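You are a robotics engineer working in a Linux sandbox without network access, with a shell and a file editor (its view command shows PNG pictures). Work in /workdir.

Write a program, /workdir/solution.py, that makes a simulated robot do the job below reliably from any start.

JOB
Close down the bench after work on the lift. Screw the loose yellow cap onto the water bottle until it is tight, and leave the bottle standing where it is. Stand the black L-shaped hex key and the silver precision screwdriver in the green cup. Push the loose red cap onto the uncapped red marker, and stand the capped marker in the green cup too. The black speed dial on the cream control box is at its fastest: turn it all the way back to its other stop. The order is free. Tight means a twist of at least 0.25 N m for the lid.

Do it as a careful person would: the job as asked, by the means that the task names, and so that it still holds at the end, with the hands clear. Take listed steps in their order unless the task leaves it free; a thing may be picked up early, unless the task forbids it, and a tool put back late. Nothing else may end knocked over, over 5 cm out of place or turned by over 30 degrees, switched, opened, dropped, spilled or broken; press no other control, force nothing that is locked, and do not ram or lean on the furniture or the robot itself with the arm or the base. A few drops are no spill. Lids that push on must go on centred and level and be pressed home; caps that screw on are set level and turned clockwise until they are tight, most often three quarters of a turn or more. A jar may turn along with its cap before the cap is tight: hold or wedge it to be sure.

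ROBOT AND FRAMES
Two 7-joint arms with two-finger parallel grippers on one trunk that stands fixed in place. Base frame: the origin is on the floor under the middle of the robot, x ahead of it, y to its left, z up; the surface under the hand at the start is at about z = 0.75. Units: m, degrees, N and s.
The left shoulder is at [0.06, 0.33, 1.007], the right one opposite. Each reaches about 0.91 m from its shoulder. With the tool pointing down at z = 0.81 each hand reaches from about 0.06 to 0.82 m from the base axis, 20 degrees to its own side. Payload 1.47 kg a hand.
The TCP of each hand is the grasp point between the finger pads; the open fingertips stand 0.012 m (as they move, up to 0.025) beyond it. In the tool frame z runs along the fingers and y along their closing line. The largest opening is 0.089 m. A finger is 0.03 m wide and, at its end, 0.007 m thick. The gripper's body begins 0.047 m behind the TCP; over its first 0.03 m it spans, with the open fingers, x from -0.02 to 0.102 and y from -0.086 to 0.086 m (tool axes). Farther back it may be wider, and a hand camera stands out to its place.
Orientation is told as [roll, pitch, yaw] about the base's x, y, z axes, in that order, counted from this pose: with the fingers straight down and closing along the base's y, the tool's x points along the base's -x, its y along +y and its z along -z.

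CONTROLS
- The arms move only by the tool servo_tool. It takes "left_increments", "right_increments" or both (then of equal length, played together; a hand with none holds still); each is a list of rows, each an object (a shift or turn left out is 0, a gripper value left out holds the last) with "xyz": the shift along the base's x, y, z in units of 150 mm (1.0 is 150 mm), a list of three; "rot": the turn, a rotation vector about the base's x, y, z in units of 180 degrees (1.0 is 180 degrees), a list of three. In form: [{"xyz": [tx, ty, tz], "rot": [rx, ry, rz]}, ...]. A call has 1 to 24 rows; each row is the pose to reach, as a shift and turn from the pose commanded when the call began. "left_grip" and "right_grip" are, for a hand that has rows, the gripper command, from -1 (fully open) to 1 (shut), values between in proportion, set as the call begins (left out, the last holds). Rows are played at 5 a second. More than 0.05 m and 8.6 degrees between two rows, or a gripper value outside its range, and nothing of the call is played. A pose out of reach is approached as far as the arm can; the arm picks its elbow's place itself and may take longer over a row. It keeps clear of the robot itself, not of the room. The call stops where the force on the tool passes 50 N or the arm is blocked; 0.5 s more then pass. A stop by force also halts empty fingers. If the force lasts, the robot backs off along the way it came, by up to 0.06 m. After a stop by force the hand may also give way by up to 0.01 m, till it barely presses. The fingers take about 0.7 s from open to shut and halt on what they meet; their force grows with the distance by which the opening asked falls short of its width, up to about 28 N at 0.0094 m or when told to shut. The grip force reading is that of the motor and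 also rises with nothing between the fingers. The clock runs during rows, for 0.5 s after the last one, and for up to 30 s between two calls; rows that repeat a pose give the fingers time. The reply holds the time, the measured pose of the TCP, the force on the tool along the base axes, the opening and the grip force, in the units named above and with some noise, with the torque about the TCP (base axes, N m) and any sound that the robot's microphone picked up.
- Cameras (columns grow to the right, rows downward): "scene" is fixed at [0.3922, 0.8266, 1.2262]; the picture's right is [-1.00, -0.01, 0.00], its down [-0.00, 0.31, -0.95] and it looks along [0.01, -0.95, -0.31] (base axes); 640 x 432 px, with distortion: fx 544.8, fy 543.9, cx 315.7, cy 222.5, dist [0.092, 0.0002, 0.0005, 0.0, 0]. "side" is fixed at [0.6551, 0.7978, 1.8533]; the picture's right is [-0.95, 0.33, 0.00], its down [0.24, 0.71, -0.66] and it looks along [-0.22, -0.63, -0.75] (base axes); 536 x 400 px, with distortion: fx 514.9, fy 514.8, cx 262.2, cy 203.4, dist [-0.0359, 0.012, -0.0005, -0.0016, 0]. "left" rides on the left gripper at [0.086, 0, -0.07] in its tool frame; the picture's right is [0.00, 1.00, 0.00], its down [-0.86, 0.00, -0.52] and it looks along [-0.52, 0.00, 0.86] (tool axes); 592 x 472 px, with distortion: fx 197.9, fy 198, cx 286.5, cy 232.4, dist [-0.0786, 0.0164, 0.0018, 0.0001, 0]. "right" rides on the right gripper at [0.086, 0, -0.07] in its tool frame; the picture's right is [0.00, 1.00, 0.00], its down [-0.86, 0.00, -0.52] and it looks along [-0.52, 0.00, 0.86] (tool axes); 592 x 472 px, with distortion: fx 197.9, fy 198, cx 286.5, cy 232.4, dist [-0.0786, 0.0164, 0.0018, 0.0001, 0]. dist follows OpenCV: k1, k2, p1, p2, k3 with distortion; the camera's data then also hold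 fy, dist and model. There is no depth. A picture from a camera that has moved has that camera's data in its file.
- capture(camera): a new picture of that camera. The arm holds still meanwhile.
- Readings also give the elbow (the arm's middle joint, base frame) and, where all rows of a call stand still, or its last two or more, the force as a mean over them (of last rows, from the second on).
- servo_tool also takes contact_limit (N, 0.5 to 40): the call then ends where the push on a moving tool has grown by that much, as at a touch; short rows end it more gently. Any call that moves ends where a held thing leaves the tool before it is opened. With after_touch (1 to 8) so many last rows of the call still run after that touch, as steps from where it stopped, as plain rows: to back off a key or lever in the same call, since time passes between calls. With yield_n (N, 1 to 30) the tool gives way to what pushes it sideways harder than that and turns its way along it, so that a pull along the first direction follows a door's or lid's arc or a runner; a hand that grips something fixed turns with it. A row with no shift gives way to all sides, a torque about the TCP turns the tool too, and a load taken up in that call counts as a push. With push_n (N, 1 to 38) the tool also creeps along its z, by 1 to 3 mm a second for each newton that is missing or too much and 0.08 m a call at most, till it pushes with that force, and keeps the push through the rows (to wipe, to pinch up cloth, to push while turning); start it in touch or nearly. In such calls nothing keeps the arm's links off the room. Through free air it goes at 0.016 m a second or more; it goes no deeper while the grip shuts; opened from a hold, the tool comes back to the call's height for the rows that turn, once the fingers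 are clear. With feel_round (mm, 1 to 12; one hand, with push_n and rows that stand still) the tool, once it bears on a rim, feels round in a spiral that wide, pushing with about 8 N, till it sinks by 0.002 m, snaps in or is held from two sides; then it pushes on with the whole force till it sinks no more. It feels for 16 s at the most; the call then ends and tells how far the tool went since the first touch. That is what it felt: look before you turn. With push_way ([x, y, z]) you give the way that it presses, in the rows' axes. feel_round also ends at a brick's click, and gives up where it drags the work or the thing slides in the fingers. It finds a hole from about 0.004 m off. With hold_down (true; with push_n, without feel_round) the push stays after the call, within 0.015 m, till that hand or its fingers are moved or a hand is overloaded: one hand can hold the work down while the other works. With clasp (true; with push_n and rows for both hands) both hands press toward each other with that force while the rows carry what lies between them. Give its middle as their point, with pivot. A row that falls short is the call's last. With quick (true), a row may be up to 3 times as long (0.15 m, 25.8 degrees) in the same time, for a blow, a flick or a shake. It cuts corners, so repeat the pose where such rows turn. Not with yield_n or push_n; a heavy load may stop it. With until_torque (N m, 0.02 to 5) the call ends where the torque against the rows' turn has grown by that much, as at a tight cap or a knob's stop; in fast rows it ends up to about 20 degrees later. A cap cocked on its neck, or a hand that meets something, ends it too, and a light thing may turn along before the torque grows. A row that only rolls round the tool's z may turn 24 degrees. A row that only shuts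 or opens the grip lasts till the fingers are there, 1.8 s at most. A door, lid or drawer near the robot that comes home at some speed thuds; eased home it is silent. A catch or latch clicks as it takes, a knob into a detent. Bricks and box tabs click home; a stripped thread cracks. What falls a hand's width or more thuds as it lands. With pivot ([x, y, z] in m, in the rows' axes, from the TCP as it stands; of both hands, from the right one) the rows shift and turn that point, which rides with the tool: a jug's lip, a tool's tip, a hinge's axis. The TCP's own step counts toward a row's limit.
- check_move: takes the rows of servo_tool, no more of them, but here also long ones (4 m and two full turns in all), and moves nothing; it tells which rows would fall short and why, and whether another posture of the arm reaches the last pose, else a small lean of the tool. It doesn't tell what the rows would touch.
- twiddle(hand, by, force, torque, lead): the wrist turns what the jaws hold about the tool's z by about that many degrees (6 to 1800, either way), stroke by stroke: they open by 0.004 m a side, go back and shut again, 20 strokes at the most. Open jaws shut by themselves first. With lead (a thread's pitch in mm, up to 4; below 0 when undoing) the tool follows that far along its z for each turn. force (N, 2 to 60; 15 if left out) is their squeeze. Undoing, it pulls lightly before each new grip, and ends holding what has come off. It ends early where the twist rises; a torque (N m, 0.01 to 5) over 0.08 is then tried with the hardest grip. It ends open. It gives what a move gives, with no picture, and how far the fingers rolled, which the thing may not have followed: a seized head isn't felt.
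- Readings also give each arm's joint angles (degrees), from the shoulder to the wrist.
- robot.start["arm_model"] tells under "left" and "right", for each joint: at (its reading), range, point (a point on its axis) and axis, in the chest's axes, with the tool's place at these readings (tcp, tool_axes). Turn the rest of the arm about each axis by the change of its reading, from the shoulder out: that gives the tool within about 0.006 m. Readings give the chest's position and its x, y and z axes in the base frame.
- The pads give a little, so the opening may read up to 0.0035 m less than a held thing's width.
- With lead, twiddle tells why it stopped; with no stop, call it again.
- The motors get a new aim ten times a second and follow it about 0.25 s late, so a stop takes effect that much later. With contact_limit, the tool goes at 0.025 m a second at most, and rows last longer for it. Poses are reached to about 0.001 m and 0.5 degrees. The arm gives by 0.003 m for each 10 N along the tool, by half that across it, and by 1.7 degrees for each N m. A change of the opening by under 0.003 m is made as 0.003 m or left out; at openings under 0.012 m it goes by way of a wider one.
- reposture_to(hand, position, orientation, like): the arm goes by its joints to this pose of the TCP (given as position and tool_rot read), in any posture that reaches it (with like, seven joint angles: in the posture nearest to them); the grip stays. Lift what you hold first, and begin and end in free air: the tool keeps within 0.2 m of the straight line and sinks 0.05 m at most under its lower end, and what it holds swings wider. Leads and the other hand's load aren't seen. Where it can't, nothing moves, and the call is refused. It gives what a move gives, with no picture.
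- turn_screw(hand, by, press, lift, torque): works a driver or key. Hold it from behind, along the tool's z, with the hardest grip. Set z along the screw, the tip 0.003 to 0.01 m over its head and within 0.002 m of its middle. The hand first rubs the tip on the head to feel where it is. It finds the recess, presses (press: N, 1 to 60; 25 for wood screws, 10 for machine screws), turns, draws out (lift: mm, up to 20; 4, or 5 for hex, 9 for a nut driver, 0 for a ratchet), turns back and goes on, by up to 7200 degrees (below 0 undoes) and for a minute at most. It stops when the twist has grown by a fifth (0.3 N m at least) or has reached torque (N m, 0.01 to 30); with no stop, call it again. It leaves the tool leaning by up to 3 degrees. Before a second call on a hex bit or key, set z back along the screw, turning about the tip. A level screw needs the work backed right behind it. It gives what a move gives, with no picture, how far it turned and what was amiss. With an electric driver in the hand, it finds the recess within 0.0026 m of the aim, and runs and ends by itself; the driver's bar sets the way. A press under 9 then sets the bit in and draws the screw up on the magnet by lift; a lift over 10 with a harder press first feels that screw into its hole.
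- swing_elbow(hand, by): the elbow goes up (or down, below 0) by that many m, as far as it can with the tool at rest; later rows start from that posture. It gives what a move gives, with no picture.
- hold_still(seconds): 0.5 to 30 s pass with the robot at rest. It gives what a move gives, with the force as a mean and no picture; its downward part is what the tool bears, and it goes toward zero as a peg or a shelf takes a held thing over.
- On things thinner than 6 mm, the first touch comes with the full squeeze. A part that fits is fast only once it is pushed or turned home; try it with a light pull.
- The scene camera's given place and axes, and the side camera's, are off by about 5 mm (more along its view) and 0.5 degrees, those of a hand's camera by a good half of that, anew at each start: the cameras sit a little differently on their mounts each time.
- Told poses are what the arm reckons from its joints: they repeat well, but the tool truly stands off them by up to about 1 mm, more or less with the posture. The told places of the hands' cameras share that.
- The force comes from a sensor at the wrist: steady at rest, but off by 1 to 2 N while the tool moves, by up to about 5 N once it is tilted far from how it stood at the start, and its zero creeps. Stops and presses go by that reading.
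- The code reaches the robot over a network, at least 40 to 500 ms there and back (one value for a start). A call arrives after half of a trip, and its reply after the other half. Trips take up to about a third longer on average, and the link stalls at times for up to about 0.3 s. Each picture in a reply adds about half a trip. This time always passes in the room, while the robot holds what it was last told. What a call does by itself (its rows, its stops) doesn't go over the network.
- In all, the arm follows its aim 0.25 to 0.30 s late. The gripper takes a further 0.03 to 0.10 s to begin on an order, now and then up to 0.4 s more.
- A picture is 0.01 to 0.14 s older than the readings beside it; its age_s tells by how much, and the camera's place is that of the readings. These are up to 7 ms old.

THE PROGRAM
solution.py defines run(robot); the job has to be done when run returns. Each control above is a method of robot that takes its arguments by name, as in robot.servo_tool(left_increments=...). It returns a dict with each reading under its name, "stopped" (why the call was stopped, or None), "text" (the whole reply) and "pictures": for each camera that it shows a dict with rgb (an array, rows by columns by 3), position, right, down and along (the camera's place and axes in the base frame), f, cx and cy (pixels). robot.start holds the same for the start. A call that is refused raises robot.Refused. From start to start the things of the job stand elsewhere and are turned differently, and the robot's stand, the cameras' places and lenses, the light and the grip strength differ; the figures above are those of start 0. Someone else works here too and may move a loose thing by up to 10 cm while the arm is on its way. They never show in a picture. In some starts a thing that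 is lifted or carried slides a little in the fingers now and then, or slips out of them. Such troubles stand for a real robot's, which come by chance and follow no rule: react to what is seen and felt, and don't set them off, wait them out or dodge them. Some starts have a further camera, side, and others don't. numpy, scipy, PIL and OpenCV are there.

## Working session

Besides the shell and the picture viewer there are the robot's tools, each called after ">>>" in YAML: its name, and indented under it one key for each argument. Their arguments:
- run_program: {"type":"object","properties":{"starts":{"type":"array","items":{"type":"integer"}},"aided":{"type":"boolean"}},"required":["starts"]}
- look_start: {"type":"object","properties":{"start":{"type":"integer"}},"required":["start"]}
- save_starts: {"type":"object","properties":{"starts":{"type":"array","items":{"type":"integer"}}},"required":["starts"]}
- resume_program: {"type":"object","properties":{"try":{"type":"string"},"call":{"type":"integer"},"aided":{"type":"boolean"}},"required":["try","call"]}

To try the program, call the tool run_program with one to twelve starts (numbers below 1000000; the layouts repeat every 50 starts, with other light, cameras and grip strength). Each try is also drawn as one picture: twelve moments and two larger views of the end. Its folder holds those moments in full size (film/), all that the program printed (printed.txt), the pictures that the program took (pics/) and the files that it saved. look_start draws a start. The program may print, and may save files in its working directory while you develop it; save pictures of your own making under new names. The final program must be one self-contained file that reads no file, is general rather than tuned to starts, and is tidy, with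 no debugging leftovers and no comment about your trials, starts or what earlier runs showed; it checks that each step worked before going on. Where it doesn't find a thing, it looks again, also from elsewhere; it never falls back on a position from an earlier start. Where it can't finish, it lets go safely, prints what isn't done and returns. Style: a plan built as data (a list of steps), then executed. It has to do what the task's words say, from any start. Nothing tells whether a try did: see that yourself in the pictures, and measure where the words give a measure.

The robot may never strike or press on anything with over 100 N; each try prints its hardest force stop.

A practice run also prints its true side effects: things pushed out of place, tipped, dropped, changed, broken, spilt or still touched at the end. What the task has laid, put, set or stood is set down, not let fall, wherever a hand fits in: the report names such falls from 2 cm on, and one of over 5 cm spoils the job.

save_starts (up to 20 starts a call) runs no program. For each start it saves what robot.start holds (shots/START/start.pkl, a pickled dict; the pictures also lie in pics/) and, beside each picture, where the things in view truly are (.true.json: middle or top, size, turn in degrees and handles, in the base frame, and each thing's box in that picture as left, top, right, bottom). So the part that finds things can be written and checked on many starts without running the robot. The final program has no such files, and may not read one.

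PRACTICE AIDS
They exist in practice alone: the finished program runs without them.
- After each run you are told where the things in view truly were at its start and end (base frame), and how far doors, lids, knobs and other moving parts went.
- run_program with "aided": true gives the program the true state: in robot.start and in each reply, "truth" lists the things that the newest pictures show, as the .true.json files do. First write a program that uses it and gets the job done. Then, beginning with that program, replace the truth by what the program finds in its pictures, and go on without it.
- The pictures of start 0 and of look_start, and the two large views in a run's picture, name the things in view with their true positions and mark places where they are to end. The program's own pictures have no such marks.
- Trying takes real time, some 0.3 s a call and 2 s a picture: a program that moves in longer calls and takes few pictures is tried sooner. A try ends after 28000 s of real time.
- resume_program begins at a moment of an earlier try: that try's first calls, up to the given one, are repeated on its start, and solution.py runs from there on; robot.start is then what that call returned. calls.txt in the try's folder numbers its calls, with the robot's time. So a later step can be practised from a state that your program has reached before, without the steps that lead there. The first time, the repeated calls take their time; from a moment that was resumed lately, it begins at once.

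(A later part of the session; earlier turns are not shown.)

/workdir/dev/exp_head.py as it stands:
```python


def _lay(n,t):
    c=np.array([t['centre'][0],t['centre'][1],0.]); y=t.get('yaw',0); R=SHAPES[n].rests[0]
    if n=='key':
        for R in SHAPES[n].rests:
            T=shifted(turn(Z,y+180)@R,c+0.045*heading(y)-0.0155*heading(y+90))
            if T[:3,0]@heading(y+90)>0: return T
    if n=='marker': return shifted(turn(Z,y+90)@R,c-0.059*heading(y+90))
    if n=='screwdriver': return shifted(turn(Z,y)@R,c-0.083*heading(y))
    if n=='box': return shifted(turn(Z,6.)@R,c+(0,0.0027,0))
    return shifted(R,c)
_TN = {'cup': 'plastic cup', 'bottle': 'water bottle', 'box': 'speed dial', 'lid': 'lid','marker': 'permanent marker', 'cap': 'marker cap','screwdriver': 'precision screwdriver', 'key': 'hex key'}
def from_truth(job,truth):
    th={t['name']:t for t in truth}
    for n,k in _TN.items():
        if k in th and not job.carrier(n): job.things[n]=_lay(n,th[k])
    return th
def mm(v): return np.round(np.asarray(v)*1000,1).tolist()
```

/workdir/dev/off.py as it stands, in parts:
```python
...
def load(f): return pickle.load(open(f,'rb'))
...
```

```bash
cd /workdir; sed -n 331,560p src/g_job.py; cat dev/debug.py dev/off.py
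```

```text
            for gap in (0.01, 0.005, 0.005):
                if self.aim_cap(marker_hand, cap_hand, gap) < 0.001 and gap < 0.01:
                    break
            if self.push_cap(marker_hand, cap_hand):
                return self.keep_capped_marker(marker_hand, cap_hand)
            self.shift(cap_hand, 0.045 * self.carried(marker_hand)[:3, 2], step=0.01)
        raise Trouble("the cap does not go home")

    def keep_capped_marker(self, marker_hand, cap_hand):
        """Lets go with the hand that has the worse way to the cup."""
        grips = {marker_hand: self.held[marker_hand][1], cap_hand: self.held[cap_hand][1] @ pose(-BARREL_END * Z)}
        merits = {hand: self.cup_merit("capped marker", hand, grips[hand]) for hand in HANDS if "cup" in self.things}
        keeper = max(HANDS, key=lambda hand: max(merits.get(hand, 0.0), -10.0) + (hand == cap_hand))
        self.join("marker", "cap", "capped marker")
        self.held = {keeper: ("capped marker", grips[keeper])}
        self.release(OTHER[keeper], 0.02)
        self.line(OTHER[keeper], self.rig.pose(OTHER[keeper]) @ pose(-0.06 * Z), step=0.02)

    # ---- the cup

    def stances_in_cup(self, name, upward, count, gaps, spread):
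        """Poses, in the cup's frame, of the thing standing on its floor and leaning toward its wall."""
        shape, random = SHAPES[name], self.random
        length, radius = shape.outline[:, 2].max(), WIDTHS[name] / 2
        foot = length if upward < 0 else 0.0
        reach = min(length, CUP_HEIGHT - CUP_FLOOR)
        wall = CUP_FOOT + (CUP_RIM - CUP_FOOT) * reach / CUP_HEIGHT - radius - random.uniform(*gaps, count)
        feet = heading(random.uniform(0, 360, count)) * spread * np.sqrt(random.random((count, 1)))
        axes = heading(random.uniform(0, 360, count)) * wall[:, None] + reach * Z - feet
        T = frame(feet, upward * axes, X) @ turn(Z, random.uniform(0, 360, count)) @ pose(-foot * Z)
        return shifted(T, Z * (CUP_FLOOR - apply(T, shape.outline)[..., 2].min(-1, keepdims=True)))

    def cup_spots(self, name, grip, short):
        """Poses, in the cup's frame, in which the thing and the hand keep clear of its wall, and their merits."""
        shape, hand = SHAPES[name], gripper_spheres(WIDTHS[name] + 0.01)
        upward = 1.0 if np.linalg.inv(grip)[2, 3] > shape.middle[2] else -1.0
        spots = shifted(self.stances_in_cup(name, upward, 4000, (0.0045, 0.025), 0.02), short * Z)
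        tilt = np.degrees(np.arccos(abs(spots[:, 2, 2])))
        room = inside_cup(moved_spheres(spots, shape.spheres[::2]))
        fits = (tilt > 4) & (tilt < 22) & (room > 0.003)
        spots, room, tools = spots[fits], room[fits], spots[fits] @ np.linalg.inv(grip)
        gaps = from_cup_wall(moved_spheres(tools, hand))
        merits = 150 * np.minimum(gaps, 0.012) + 60 * np.minimum(room, 0.007) - tools[:, 2, 2] - 0.03 * tilt[fits]
        best = best_first(np.where(gaps > 0.004, merits + self.random.random(len(gaps)), -np.inf), 40)
        spots = (turn(Z, self.random.uniform(0, 15, (len(best), 1)) + np.arange(0, 360, 15)) @ spots[best, None])
        spots, merits = spots.reshape(-1, 4, 4), np.repeat(-0.03 * tilt[fits][best], 24) - 150 * short
        for other, T in self.in_cup.items():
            inside = moved_spheres(T, SHAPES[other].spheres[::2])
            spheres, inside = moved_spheres(spots, shape.spheres[::2]), inside[inside[:, 2] > 0.012]
            gaps = np.min([least_gap(spheres + (0, 0, rise, 0), inside) for rise in np.arange(0, 0.14, 0.02)], 0)
            merits += 150 * np.minimum(gaps, 0.008) - 2 * (gaps < 0.001)
        return spots, merits

    def cup_goals(self, name, hand, grip):
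        """Tool poses that stand the thing in the cup, or as nearly as the hand fits in, and the merit of each."""
        cup, space = self.locate("cup"), self.space(hand, [name, "marker", "cap", OTHER[hand]], WIDTHS[name] + 0.01, False)
        for short in (0.0, 0.01, 0.035)[:2 + bool(self.in_cup and name == "key")]:
            spots, merits = self.cup_spots(name, grip, short)
            goals = cup @ spots @ np.linalg.inv(grip)
            merits += space.merits(goals)
            usable = np.isfinite(merits)
            merits[usable] += 0.3 * space.merits(shifted(goals[usable], self.cup_lift() * Z))
            if np.isfinite(merits).any():
                break
        return goals, merits

    def cup_merit(self, name, hand, grip):
        return self.cup_goals(name, hand, grip)[1].max(initial=-np.inf)

    def cup_lift(self):
        """From how far above its place a thing is lowered."""
        tops = [apply(T, SHAPES[name].outline)[:, 2].max() for name, T in self.in_cup.items()]
        return 0.018 + max([CUP_HEIGHT] + tops)

    def aim_over_cup(self, hand, second_look):
        """Brings the load over the cup and looks at both; gives the tool pose that stands it, or None."""
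        name, lift = self.held[hand][0], self.cup_lift() * Z
        for _ in range(4):
            goals, merits = self.cup_goals(name, hand, self.held[hand][1])
            goals = goals[best_first(merits, 18)[::3]]
            hovers = shifted(goals, lift)
            self.make_way(OTHER[hand], self.things["cup"][:3, 3])
            k = self.go(hand, hovers, onward=lambda k: between(hovers[k], goals[k]))
            if k is None:
                return None
            spot = np.linalg.inv(self.things["cup"]) @ goals[k] @ self.held[hand][1]
            views = [self.look(hand)]
            self.notice_changes(views, "cup")
            if (second_look or self.refit_load(hand, views, "cup") < 0.5) and OTHER[hand] not in self.held:
                view = self.watch(OTHER[hand], at(self.carried(hand), SHAPES[name].middle), (25, 60), (0.14, 0.28),
                                  lambda sights: 2.5 * abs(sights @ goals[k, :3, 1]))
                views += [view] if view else []
                self.refit_load(hand, views, "cup")
            if self.refit("cup", views) is not None:
                goal = self.things["cup"] @ spot @ np.linalg.inv(self.held[hand][1])
                room = self.space(hand, opening=WIDTHS[name] + 0.01, loaded=False).hand_gaps(goal)
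                if room > 0.002 and np.linalg.norm((goal - goals[k])[:3, 3]) < 0.02:
                    self.line(hand, shifted(goal, lift), step=0.02)
                    return goal
        raise Trouble("could not take aim at the cup")

    def stand_in_cup(self, name):
        if name in self.missing():
            self.survey()
            if name in self.missing():
                return self.check_in_cup(name, "left", None)
        for tries in range(4):
            hand = self.carrier(name) or self.take(name, HANDS, lambda hand, grip: self.cup_merit(name, hand, grip))
            goal = self.aim_over_cup(hand, second_look=tries > 0)
            if goal is None:
                self.set_down(hand)
                continue
            hover, cup = self.rig.pose(hand), self.things["cup"]
            if not self.line(hand, shifted(goal, 0.015 * Z), step=0.005, contact_limit=3.0):
                self.line(hand, shifted(goal, -0.004 * Z), step=0.0015, contact_limit=2.0)
            foot = apply(self.carried(hand), SHAPES[name].outline)[:, 2].min() - TABLE - CUP_FLOOR
            arrived = foot < 0.016 or self.rig.pose(hand)[2, 3] < goal[2, 3] + 0.002
            if arrived and match_of(SHAPES["cup"], cup, self.without_others([self.look(hand)], "cup")) > 0.4:
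                spot = self.in_cup[name] = np.linalg.inv(cup) @ self.carried(hand)
                self.release(hand, 0.01)
                self.line(hand, hover, step=0.02)
                return self.check_in_cup(name, hand, spot)
            self.line(hand, hover, step=0.02)
        raise Trouble(f"the {name} does not go down into the cup")

    def find_in_cup(self, name, views, spot):
        """The thing's pose in the cup's frame, or None if the views don't show it there."""
        shape, cup = SHAPES[name], self.things["cup"]
        wall = apply(cup, SHAPES["cup"].outline)
        views = self.without_others(views, name, "cup")
        for view in views:
            view.seen = view.seen & (1 - view.cover([wall]) | view.cover([wall[len(wall) // 2:]]))
        tried = np.concatenate([cup @ self.stances_in_cup(name, upward, 100, (0.0, 0.002), CUP_FOOT - 0.004)
                                for upward in ((1, -1) if spot is None else [np.sign(spot[2, 2])])])
        starts = sorted(tried, key=lambda T: -match_of(shape, T, views, 2.5))[:2] + ([] if spot is None else [cup @ spot])
        spins = (0.1 * X, 0.1 * Y) if shape.round else (0.1 * X, 0.1 * Y, 0.5 * Z)
        fits = [refine(shape, T, views, (0.005 * X, 0.005 * Y), spins) for T in starts]
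        match, T = max(((match_of(shape, T, views), T) for T in fits), key=lambda pair: pair[0])
        return np.linalg.inv(cup) @ T if match > 0.25 else None

    def check_in_cup(self, name, hand, spot):
        """Looks into the cup for a thing that was let go at that spot in it, or that fell nobody knows where."""
        mouth = at(self.locate("cup"), (0, 0, CUP_HEIGHT))
        self.make_way(OTHER[hand], mouth)
        view = self.watch(hand, mouth, (10, 35), (0.09, 0.16), lambda sights: -8 * sights[:, 2]) or self.look(hand)
        cup = self.refit("cup", [view])
        found = None if cup is None else self.find_in_cup(name, [view], spot)
        if found is not None:
            self.in_cup[name] = found
            return
        self.in_cup.pop(name, None)
        self.survey()
        if name in self.things or spot is None:
            raise Trouble(f"the {name} is not in the cup")
        self.in_cup[name] = spot

    # ---- between the steps

    def recover(self):
        """Opens the fingers that carry nothing and lets go of the bottle."""
        for hand in HANDS:
            if hand not in self.held and hand != self.holder and self.rig.opening(hand) < 0.04:
                self.release(hand)
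        if self.holder and not self.carrier("lid"):
            self.lid_on_neck()
        self.free_bottle()

    def let_go(self):
        for hand in list(self.held):
            self.set_down(hand)

    def withdraw(self):
        for hand in HANDS:
            self.park(hand)


@dataclass
class Step:
    title: str
    action: str
    arguments: tuple = ()
    after: str = ""


PLAN = [
    Step("screw the lid onto the bottle", "close_bottle"),
    Step("turn the speed dial to slow", "turn_dial"),
    Step("stand the hex key in the cup", "stand_in_cup", ("key",)),
    Step("push the cap onto the marker", "cap_marker"),
    Step("stand the marker in the cup", "stand_in_cup", ("capped marker",), after="push the cap onto the marker"),
    Step("stand the screwdriver in the cup", "stand_in_cup", ("screwdriver",)),
]


def attempt(title, action, *arguments):
    try:
        action(*arguments)
        return True
    except Trouble as trouble:
        print(f"{title}: {trouble}")
        return False


def run(robot):
    job, done = Job(robot), set()
    attempt("look over the bench", job.survey)
    for step in PLAN * 2:
        if step.title in done or (step.after and step.after not in done):
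            continue
        for _ in range(4):
            if attempt(step.title, getattr(job, step.action), *step.arguments):
                done.add(step.title)
                break
            attempt("get free", job.recover)
        else:
            attempt("let go", job.let_go)
    attempt("withdraw", job.withdraw)
    for step in PLAN:
        print(("done: " if step.title in done else "NOT done: ") + step.title)


# ================================================================ DEV ONLY
import pickle as _pk, time as _time, functools as _ft, traceback as _tb
_D = dict(n=0, truth={}, job=None, depth=0, t0=_time.time(), ncall=0, pend=[])
_TN = {'cup': 'plastic cup', 'bottle': 'water bottle', 'closed bottle': 'water bottle', 'box': 'speed dial', 'lid': 'lid',
       'marker': 'permanent marker', 'capped marker': 'permanent marker', 'cap': 'marker cap',
       'screwdriver': 'precision screwdriver', 'key': 'hex key'}
_log = open('log.txt', 'w')
def _p(*a):
    j = _D['job']; t = j.rig.state.get('t', 0) if j else 0
    print('%3d %5.0f' % (_D['ncall'], t), ' ' * _D['depth'] + ' '.join(str(x) for x in a), file=_log, flush=True)
def _r(v, k=1000, d=1): return np.round(np.asarray(v, float) * k, d).tolist()
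def _centre(name, T):
    if name == 'box': return at(T, (0, -0.0027, 0.054))
    if name == 'capped marker': return at(T, (0, 0, 0.059))
    if name in ('bottle', 'closed bottle'): return at(T, (0, 0, 0.1065))
    return at(T, SHAPES[name].middle)
def _err(name, T):
    t = _D['truth'].get(_TN[name])
    if T is None: return 'None (true %s)' % (t and t['centre'])
    s = 'at %s' % _r(_centre(name, T), 1000, 0)
    if t:
        s += ' err %s' % _r(_centre(name, T) - t['centre'])
        if name == 'box': s += ' head %.1f dialyaw %s' % (bearing(T[:3, 0]), t.get('now'))
        elif SHAPES[name].has_heading(T) and abs(T[2, 2]) < 0.3:
            s += ' dyaw %.1f' % ((bearing(T[:3, 2]) - t['yaw'] - {'key': 180, 'screwdriver': 0}.get(name, 90) + 180) % 360 - 180)
        else: s += ' tilt %.0f/%s' % (np.degrees(np.arccos(min(1, abs(T[2, 2])))), t.get('tilt'))
    return s
def _flush():
    j = _D['job']
    for n, view in _D['pend']:
        im = cv2.resize(view.rgb.astype(np.uint8)[..., ::-1], None, fx=2, fy=2, interpolation=cv2.INTER_CUBIC)
        for name, T in j.poses().items():
            for piece in pieces_of(name, T):
                if view.depth(piece).min() > 0.01:
                    h = cv2.convexHull(np.round(np.clip(view.project(piece) * 2 + 0.5, -4000, 4000) * 16).astype(np.int32))
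                    cv2.polylines(im, [h], True, (255, 0, 255), 1, cv2.LINE_AA, 4)
        cv2.imwrite('o%03d.jpg' % n, im, [cv2.IMWRITE_JPEG_QUALITY, 85])
    _D['pend'] = []
_call = Rig.call
def _call2(self, name, **k):
    if name != 'capture' and _D['job'] and _D['pend']: _flush()
    before = {h: self.pose(h) for h in HANDS}
    _D['ncall'] += 1
    r = _call(self, name, **k)
    for t in r.get('truth', []) if name == 'capture' else []: _D['truth'][t['name']] = t
    if name == 'servo_tool':
        h = 'left' if 'left_increments' in k else 'right'
        opts = {a: b for a, b in k.items() if 'increments' not in a}
        if r['stopped'] or r.get('heard') or 'out of reach' in r['text'] or set(opts) - {'contact_limit', h + '_grip'} or opts.get(h + '_grip') == 1:
            _p('  .', h[0], len(k[h + '_increments']), 'rows', {a: np.round(b, 2).tolist() for a, b in opts.items()}, '->', _r(self.pose(h)[:3, 3]), 'op', _r(self.opening(h)),
               'F', r[h + '_ft_force'], 'M', r[h + '_moment'], str(r['stopped'])[:40], r.get('heard', ''), [str(v)[:110] for a, v in r.items() if 'out of reach' in a])
    if name == 'reposture_to': _p('  . repost', k['hand'][0], r['stopped'], np.round(np.degrees(self.joints(k['hand'])) - k['like']).tolist())
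    return r
Rig.call = _call2
def _wrap(cls, name, after=None, enter=True):
    f = getattr(cls, name)
    def w(s, *a, **k):
        _D['job'] = s
        if enter: _p(name, *[x for x in a if isinstance(x, (str, float))])
        _D['depth'] += enter
        try: r = f(s, *a, **k)
        except Trouble as e:
            if enter: _p('TROUBLE', e)
            raise
        finally: _D['depth'] -= enter
        if after: after(s, r, *a)
        return r
    setattr(cls, name, w)
_stance = Bench.stance
def _stance2(s, hand, picture):
    r = _stance(s, hand, picture); n = picture['n'] = _D['ncall'] + (900 if _D['ncall'] == 0 and hand == 'right' else 0)
    d = {k: v for k, v in s.__dict__.items() if k not in ('rig', 'first_pictures', 'first_stances', 'spots')}
    _pk.dump(dict(job=d, state={k: v for k, v in s.rig.state.items() if k not in ('pictures', 'text')}, stance=r, truth=dict(_D['truth'])), open('s%03d.pkl' % n, 'wb'))
    return r
Bench.stance = _stance2
_wrap(Bench, 'view', lambda s, v, h, p, *a: _D['pend'].append((p['n'], v)), False)
def _after_survey(s, r):
    for n in s.loose: _p('  found', n, _err(n, s.poses().get(n)))
    _p('  clutter', len(s.clutter), 'top', np.round(s.top, 2).tolist()); _pk.dump(s.clutter, open('clutter.pkl', 'wb'))
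_wrap(Bench, 'survey', _after_survey)
_wrap(Bench, 'refit', lambda s, r, n, *v: _p('refit', n, _err(n, r)), False)
_wrap(Job, 'refit_bottle', lambda s, r, v: _p('neck', _err('bottle', r)), False)
_wrap(Bench, 'refit_load', lambda s, r, h, *a: _p('load', s.held[h][0], 'match %.2f' % r, _err(s.held[h][0], s.carried(h)), 'grip', _r(s.held[h][1][:3, 3]), _r(s.held[h][1][:3, 2], 1, 2)), False)
_wrap(Bench, 'go', lambda s, r, h, g, *a: r is None and _p('NO ROUTE', h, len(g)), False)
_wrap(Job, 'read_dial', lambda s, r, h: _p('dial', r, s.dial), False)
_wrap(Job, 'aim_cap', lambda s, r, *a: _p('aim moved %.1f' % (1e3 * r)), False)
_wrap(Job, 'find_in_cup', lambda s, r, n, *a: _p('in cup', n, _err(n, None if r is None else s.things['cup'] @ r)), False)
_wrap(Job, 'lid_on_neck', lambda s, r: _p('lid on neck', _err('lid', r)), False)
_wrap(Job, 'sits_well', lambda s, r, T: _p('sits', r, _r(T[:3, 3] - s.things['bottle'][:3, 3]), 'tilt %.1f' % np.degrees(np.arccos(min(1, T[2, 2])))), False)
_wrap(Job, 'turn_lid', lambda s, r, h: _p('turned', r, round(s.lid_turn)), False)
_wrap(Job, 'find_mouth', lambda s, r, n, h: _p('mouth', n, _r(s.things[n][:3, 2], 1, 2), _D['truth'].get(_TN[n])))
_hol = hollowness
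def hollowness(*a):
    r = _hol(*a); _p('hollowness %.2f' % r); return r
_wrap(Job, 'look_at_cap', lambda s, r, *a: _p('cap in marker frame', _r((np.linalg.inv(r[0]) @ r[1])[:3, 3]), _r((np.linalg.inv(r[0]) @ r[1])[:3, 2], 1, 3)), False)
for _n in ('take', 'close_in', 'set_down', 'close_bottle', 'hold_bottle', 'seat_lid', 'grip_lid', 'lift_lid', 'turn_dial', 'cap_marker', 'push_cap', 'keep_capped_marker',
           'stand_in_cup', 'aim_over_cup', 'check_in_cup', 'recover', 'let_go', 'withdraw'):
    if hasattr(Job, _n): _wrap(Job, _n)
_run = run
def run(robot):
    try: _run(robot)
    except Exception:
        _p(_tb.format_exc()); print(_tb.format_exc()[-900:])
    _flush(); _p('END wall %.0f cpu %.0f' % (_time.time() - _D['t0'], _time.process_time()))
"""Offline: rebuild the job and its views from the pickles of a dev run."""
import sys,pickle,json,glob,time
exec(''.join(open(f).read() for f in sorted(glob.glob('src/[a-z]_*.py'))))
exec(open('dev/exp_head.py').read())
def load(f): return pickle.load(open(f,'rb'))
S0=load('shots/0/start.pkl')
def rundir(r): return glob.glob('runs/%03d_*'%r)[0]
def job_at(r,*ns):
    """job as it was at the last of the looks, and the views"""
    ds=[load(rundir(r)+'/s%03d.pkl'%n) for n in ns]; d=ds[-1]
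    class R: start={**S0,**d['state']}
    job=Job(R); job.__dict__.update(d['job']); job.rig.state.update(d['state'])
    job.truth={}
    for x in ds: job.truth.update(x['truth'])
    def st(s):
        if len(s)==5: return s
        h,pic,T,p=s; return (h,pic,T,p[:7],p[7:]) if h=='left' else (h,pic,T,p[7:14],p[:7]+p[14:])
    return job,[job.view(*st(x['stance'])) for x in ds]
def centre(name,T):
    if name=='box': return at(T,(0,-0.0027,0.054))
    if name=='capped marker': return at(T,(0,0,0.059))
    if 'bottle' in name or name=='neck': return at(T,(0,0,0.1065))
    return at(T,SHAPES[name].middle)
_TN.update({'capped marker':'permanent marker','closed bottle':'water bottle','neck':'water bottle'})
def err(job,name,T):
    t=job.truth.get(_TN[name]); return None if t is None or T is None else mm(centre(name,T)-t['centre'])
def cue_image(v):
    m=v.cues(); im=np.zeros(v.rgb.shape,np.float32)
    for k,c in(('steel',(110,110,110)),('pale',(145,145,145)),('red',(0,0,255)),('yellow',(0,255,255)),('green',(0,200,0)),('blue',(255,60,0))): im+=m[k][...,None]*np.array(c)
    im[v.backed==0]=im[v.backed==0]*0.7+(60,50,0); im[v.seen==0]=im[v.seen==0]*0.5+(80,0,80); return im.clip(0,255).astype(np.uint8)
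def tile(v,items,size=380,cue=False,focus=0,pad=25):
    """crop round items[focus] with all items=(name,T) drawn"""
    im=cue_image(v) if cue else v.rgb[...,::-1].astype(np.uint8)
    p=v.project(apply(items[focus][1],SHAPES[items[focus][0]].outline)); p=np.clip(p,0,v.rgb.shape[1::-1]); c=(p.min(0)+p.max(0))/2; s=np.ptp(p,axis=0).max()+2*pad; k=size/s
    M=np.array([[k,0,size/2-k*c[0]],[0,k,size/2-k*c[1]]]); im=cv2.warpAffine(im,M,(size,size),flags=cv2.INTER_CUBIC)
    for j,(n,T) in enumerate(items):
        for piece in pieces_of(n,T):
            if v.depth(piece).min()>0.01:
                q=v.project(piece)@M[:,:2].T+M[:,2]; cv2.polylines(im,[cv2.convexHull(np.round(np.clip(q,-4000,4000)*16).astype(np.int32))],True,[(255,0,255),(255,255,0),(0,255,0)][j%3],1,cv2.LINE_AA,4)
    return im
def sheet(ims,n=4,out='dev/m.png'):
    ims=list(ims)
    while len(ims)%n: ims.append(ims[0]*0)
    cv2.imwrite(out,np.vstack([np.hstack(ims[k:k+n]) for k in range(0,len(ims),n)]))
```

View /workdir/start0/pics/000_side.png

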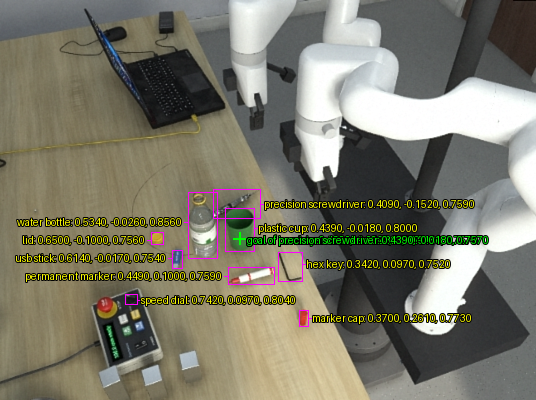

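```bash
cd /workdir; cat dev/exp_head.py; cat dev/t3.py; cat dev/fake.py; ls runs; python -c "
import json;d=json.load(open('shots/0/pics/000_scene.true.json')) if False else None
import glob;print(glob.glob('shots/0/*/*')[:20])"
```

```text
def _lay(n,t):
    c=np.array([t['centre'][0],t['centre'][1],0.]); y=t.get('yaw',0); R=SHAPES[n].rests[0]
    if n=='key':
        for R in SHAPES[n].rests:
            T=shifted(turn(Z,y+180)@R,c+0.045*heading(y)-0.0155*heading(y+90))
            if T[:3,0]@heading(y+90)>0: return T
    if n=='marker': return shifted(turn(Z,y+90)@R,c-0.059*heading(y+90))
    if n=='screwdriver': return shifted(turn(Z,y)@R,c-0.083*heading(y))
    if n=='box': return shifted(turn(Z,6.)@R,c+(0,0.0027,0))
    return shifted(R,c)
_TN = {'cup': 'plastic cup', 'bottle': 'water bottle', 'box': 'speed dial', 'lid': 'lid','marker': 'permanent marker', 'cap': 'marker cap','screwdriver': 'precision screwdriver', 'key': 'hex key'}
def from_truth(job,truth):
    th={t['name']:t for t in truth}
    for n,k in _TN.items():
        if k in th and not job.carrier(n): job.things[n]=_lay(n,th[k])
    return th
def mm(v): return np.round(np.asarray(v)*1000,1).tolist()
exec(open('dev/off.py').read())
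import re
for d in sys.argv[1:]:
    L=open(d+'/log.txt').read().splitlines(); have={int(f[-7:-4]) for f in glob.glob(d+'/s*.pkl')}; E=[]
    for l in L:
        if ' neck at' in l and 'lid' not in l:
            n=int(l.split()[0]); ns=[k for k in (n-1,n) if k in have]
            globals()['rundir']=lambda r:d
            job,vs=job_at(0,*ns); Tt=_lay('bottle',job.truth['water bottle'])
            job.things['bottle']=shifted(Tt,(0.002,-0.002,0)); vs=job.without_others(vs,'bottle')
            T=refine(SHAPES['neck'],job.things['bottle'],vs,(0.003*X,0.003*Y,0.001*Z)); m=match_of(SHAPES['neck'],T,vs)
            E.append('%s%s %.2f'%('*'*(len(ns)==1),mm((T-Tt)[:3,3]),m))
    print(' '.join(E))
"""Kinematic stand-in for the robot, with true poses in place of pictures: tests the planning only."""
import sys,pickle,json,glob,time,traceback
exec(''.join(open(f).read() for f in sorted(glob.glob('src/[a-z]_*.py'))))
S0=pickle.load(open('shots/0/start.pkl','rb'))
def truth_of(i):
    th={}
    for f in glob.glob(f'shots/{i}/pics/*.true.json'):
        for t in json.load(open(f))['things']: th[t['name']]=t
    return th
def lay(n,c,y,rest=0):
    c=np.array([c[0],c[1],0.]); R=SHAPES[n].rests[rest]
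    if n=='key':
        T=shifted(turn(Z,y+180)@R,c+0.045*heading(y)-0.0155*heading(y+90))
        return T if rest or T[:3,0]@heading(y+90)>0 else lay(n,c,y,1)
    if n=='marker': return shifted(turn(Z,y+90)@R,c-0.059*heading(y+90))
    if n=='screwdriver': return shifted(turn(Z,y)@R,c-0.083*heading(y))
    if n=='box': return shifted(turn(Z,6.)@R,c+(0,0.0027,0))
    return shifted(R,c)
def layout(i):
    rng=np.random.default_rng(i)
    if i<30:
        th=truth_of(i); off=np.array(th['marker cap']['centre'][:2])-(0.37,0.261)
    else: off=np.array([rng.choice([-.05,0,.05]),rng.choice([0,-.05,-.1])])
    W={n:lay(n,np.array(p)+off,-90) for n,p in dict(marker=(.449,.1),cap=(.37,.261),lid=(.65,-.1),box=(.742,.097)).items()}
    clutter=np.concatenate([block('',(x+off[0]-.024,x+off[0]+.024),(y+off[1]-.024,y+off[1]+.024),(TABLE+.015,TABLE+h)).spheres[:,:3] for x,y,h in((.65,.3,.075),(.73,.315,.09),(.81,.3,.11))])
    if i<30:
        for n,t in dict(cup='plastic cup',bottle='water bottle',key='hex key',screwdriver='precision screwdriver').items(): W[n]=lay(n,th[t]['centre'],th[t]['yaw'])
    else:
        for n,(x0,x1,y0,y1),g in(('bottle',(.36,.58,-.22,.24),.03),('cup',(.4,.6,-.1,.35),.026),('key',(.34,.58,.02,.52),.025),('screwdriver',(.35,.6,-.38,-.08),.025)):
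            while True:
                T=lay(n,rng.uniform((x0,y0),(x1,y1))+off,rng.uniform(-180,180))
                pts=np.concatenate([apply(V,SHAPES[m].spheres[:,:3]) for m,V in W.items()]+[clutter])[:,:2]
                if cKDTree(pts).query(apply(T,SHAPES[n].spheres[:,:3])[:,:2])[0].min()>g+0.008: break
            W[n]=T
    return W,clutter
class Fake:
    class Refused(Exception): pass
    def __init__(self):
        self.start=dict(S0); self.arms={h:Arm(S0,h) for h in HANDS}; self.q={h:np.radians(S0[h+'_joint angles']) for h in HANDS}
        self.op={h:FULL_OPEN for h in HANDS}; self.n=self.rows=0; self.width=0; self.twist=0; self.start.update(self.read()); self.worst=0
    def T(self,h): return self.arms[h].forward(self.q[h][None])[0][0]
    def read(self,stopped=None):
        r={'stopped':stopped}
        for h in HANDS:
            r[h+'_position'],r[h+'_tool_rot']=pose_to_reading(self.T(h)); r[h+'_opening']=self.op[h]; r[h+'_joint angles']=np.degrees(self.q[h]); r[h+'_moment']=[0,0,0.44*(self.twist>265)]
        return r
    def capture(self,camera): return {'pictures':S0['pictures']}
    def hold_still(self,seconds): return self.read()
    def reposture_to(self,hand,position,orientation,like): self.q[hand]=np.radians(like); self.jumps=getattr(self,'jumps',0)+1; return self.read()
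    def servo_tool(self,**k):
        self.n+=1; h='left' if 'left_increments' in k else 'right'; T0=last=self.T(h); arm=self.arms[h]
        if h+'_grip' in k: self.op[h]=(1-k[h+'_grip'])/2*FULL_OPEN or self.width
        for row in k[h+'_increments']:
            T=pose(T0[:3,3]+0.15*np.array(row['xyz']),Rotation.from_rotvec(np.pi*np.array(row['rot'])).as_matrix()@T0[:3,:3]); self.rows+=1
            a,b=difference(last,T); assert np.linalg.norm(a)<0.05 and np.degrees(np.linalg.norm(b))<8.6,('row too long',a,b); last=T
            q,e=arm.approach(self.q[h][None],T[None],4); self.q[h]=np.clip(q[0],arm.low,arm.high)
            err=np.linalg.norm(difference(self.T(h),T)[0])+.3*np.linalg.norm(difference(self.T(h),T)[1])
            if err>0.003 and not self.worst: self.worst=1; print('   SHORT',h,np.degrees(q[0]).round(),[f.name for f in traceback.extract_stack()[3:-2]])
            if 'push_n' in k and 'until_torque' in k:
                self.twist+=8
                if self.twist>265: return self.read('torque')
        return self.read()
def stub(robot,W,clutter,log):
    def survey(s):
        if s.top is None:
            s.first_views=None; s.lookout_stances(LOOKOUTS[0]); s.lookout_stances(LOOKOUTS[1]); s.top=np.array([(W['cap'][0,3]-.07,-1),(1.2,-1),(1.2,1),(W['cap'][0,3]-.07,1)]); s.things=dict(W); s.clutter=clutter
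    Bench.survey=survey; Bench.stance=lambda s,h,p:None; Bench.look=lambda s,h:1; Bench.refit=lambda s,n,v,*a:s.things[n]; Bench.notice_changes=lambda *a:0
    Bench.refit_load=lambda *a:1.0; Job.refit_bottle=lambda s,v:s.things['bottle']; Bench.without_others=lambda s,v,*a:v
    Job.lid_on_neck=lambda s:s.things.get('lid'); Job.sits_well=lambda s,T:True
    def rd(s,h): s.nd=getattr(s,'nd',0)+1; s.dial=s.dial if s.nd<2 else 35; return True
    Job.read_dial=rd; robot.start['heard']='snap'; Job.push_cap=lambda s,m,c:s.shift(c,-0.034*s.carried(m)[:3,2]) or True; Job.find_in_cup=lambda s,n,v,h:h
    g=globals(); g['match_of']=lambda *a:1.0; g['refine']=lambda sh,T,*a,**k:T
    def wrap(cls,name,before=None,after=None):
        f=ORIG.setdefault(name,getattr(cls,name))
        def w(s,*a,**k):
            if before: before(s,*a)
            r=f(s,*a,**k)
            if after: after(s,r,*a)
            return r
        setattr(cls,name,w)
    def setw(w): robot.width=w
    wrap(Handler,'close_in',lambda s,h,n,g:setw(WIDTHS[n]),lambda s,r,h,n,g:log.append('%s:%s%d/%.0f'%(n[:4],h[0],np.degrees(np.arccos(min(1,-s.rig.pose(h)[2,2]))),1e3*s.space(h,[n]).hand_gaps(s.rig.pose(h)))))
    wrap(Job,'hold_bottle',lambda *a:setw(0.062),lambda s,r,h:log.append('hold:%s%d'%(h[0],bearing(s.rig.pose(h)[:3,2]))))
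    wrap(Job,'grip_lid',lambda *a:setw(0.032),lambda *a:log.append('+')); wrap(Handler,'set_down',lambda s,h,*a:log.append('RELAY'))
    wrap(Job,'dial_strokes',None,lambda s,r,h:len(r[0]) and log.append('dial:%s%d,%d'%(h[0],np.degrees(np.arccos(-r[0][0,0,2,2])),r[2][0])))
    wrap(Job,'aim_over_cup',None,lambda s,r,h,*a:r is not None and log.append('cup:%s%d/%.0f'%(h[0],np.degrees(np.arccos(-r[2,2])),1e3*s.space(h,loaded=False,opening=s.rig.opening(h)+.01).hand_gaps(r))))
    wrap(Bench,'watch',None,lambda s,r,*a:r is None and log.append('NOWATCH'))
ORIG={}
if __name__=='__main__':
    import io,contextlib
    for i in eval(sys.argv[1]):
        W,clutter=layout(i); robot=Fake(); log=[]; stub(robot,W,clutter,log); t0=time.time(); out=io.StringIO()
        with contextlib.redirect_stdout(out): run(robot)
        print(i,'%.0fs %dc %dr %dj'%(time.time()-t0,robot.n,robot.rows,getattr(robot,'jumps',0)),' '.join(log))
        for l in dict.fromkeys(out.getvalue().splitlines()):
            if not l.startswith('done'): print('    ',l)
        sys.stdout.flush()
003_start0
004_start0
005_start0
006_start0
007_start0
008_start0
009_start0
010_start0
011_start0
012_start0
013_start0
014_start1
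014_start2
014_start3
014_start4
015_start10
015_start11
015_start12
015_start5
015_start6
015_start7
015_start8
015_start9
016_start0
017_start0
017_start1
['shots/0/pics/000_scene.png', 'shots/0/pics/000_left.json', 'shots/0/pics/000_left.png', 'shots/0/pics/000_side.true.json', 'shots/0/pics/000_scene.json', 'shots/0/pics/000_scene.true.json', 'shots/0/pics/000_right.true.json', 'shots/0/pics/000_right.png', 'shots/0/pics/000_left.true.json', 'shots/0/pics/000_side.json', 'shots/0/pics/000_right.json', 'shots/0/pics/000_side.png']
```

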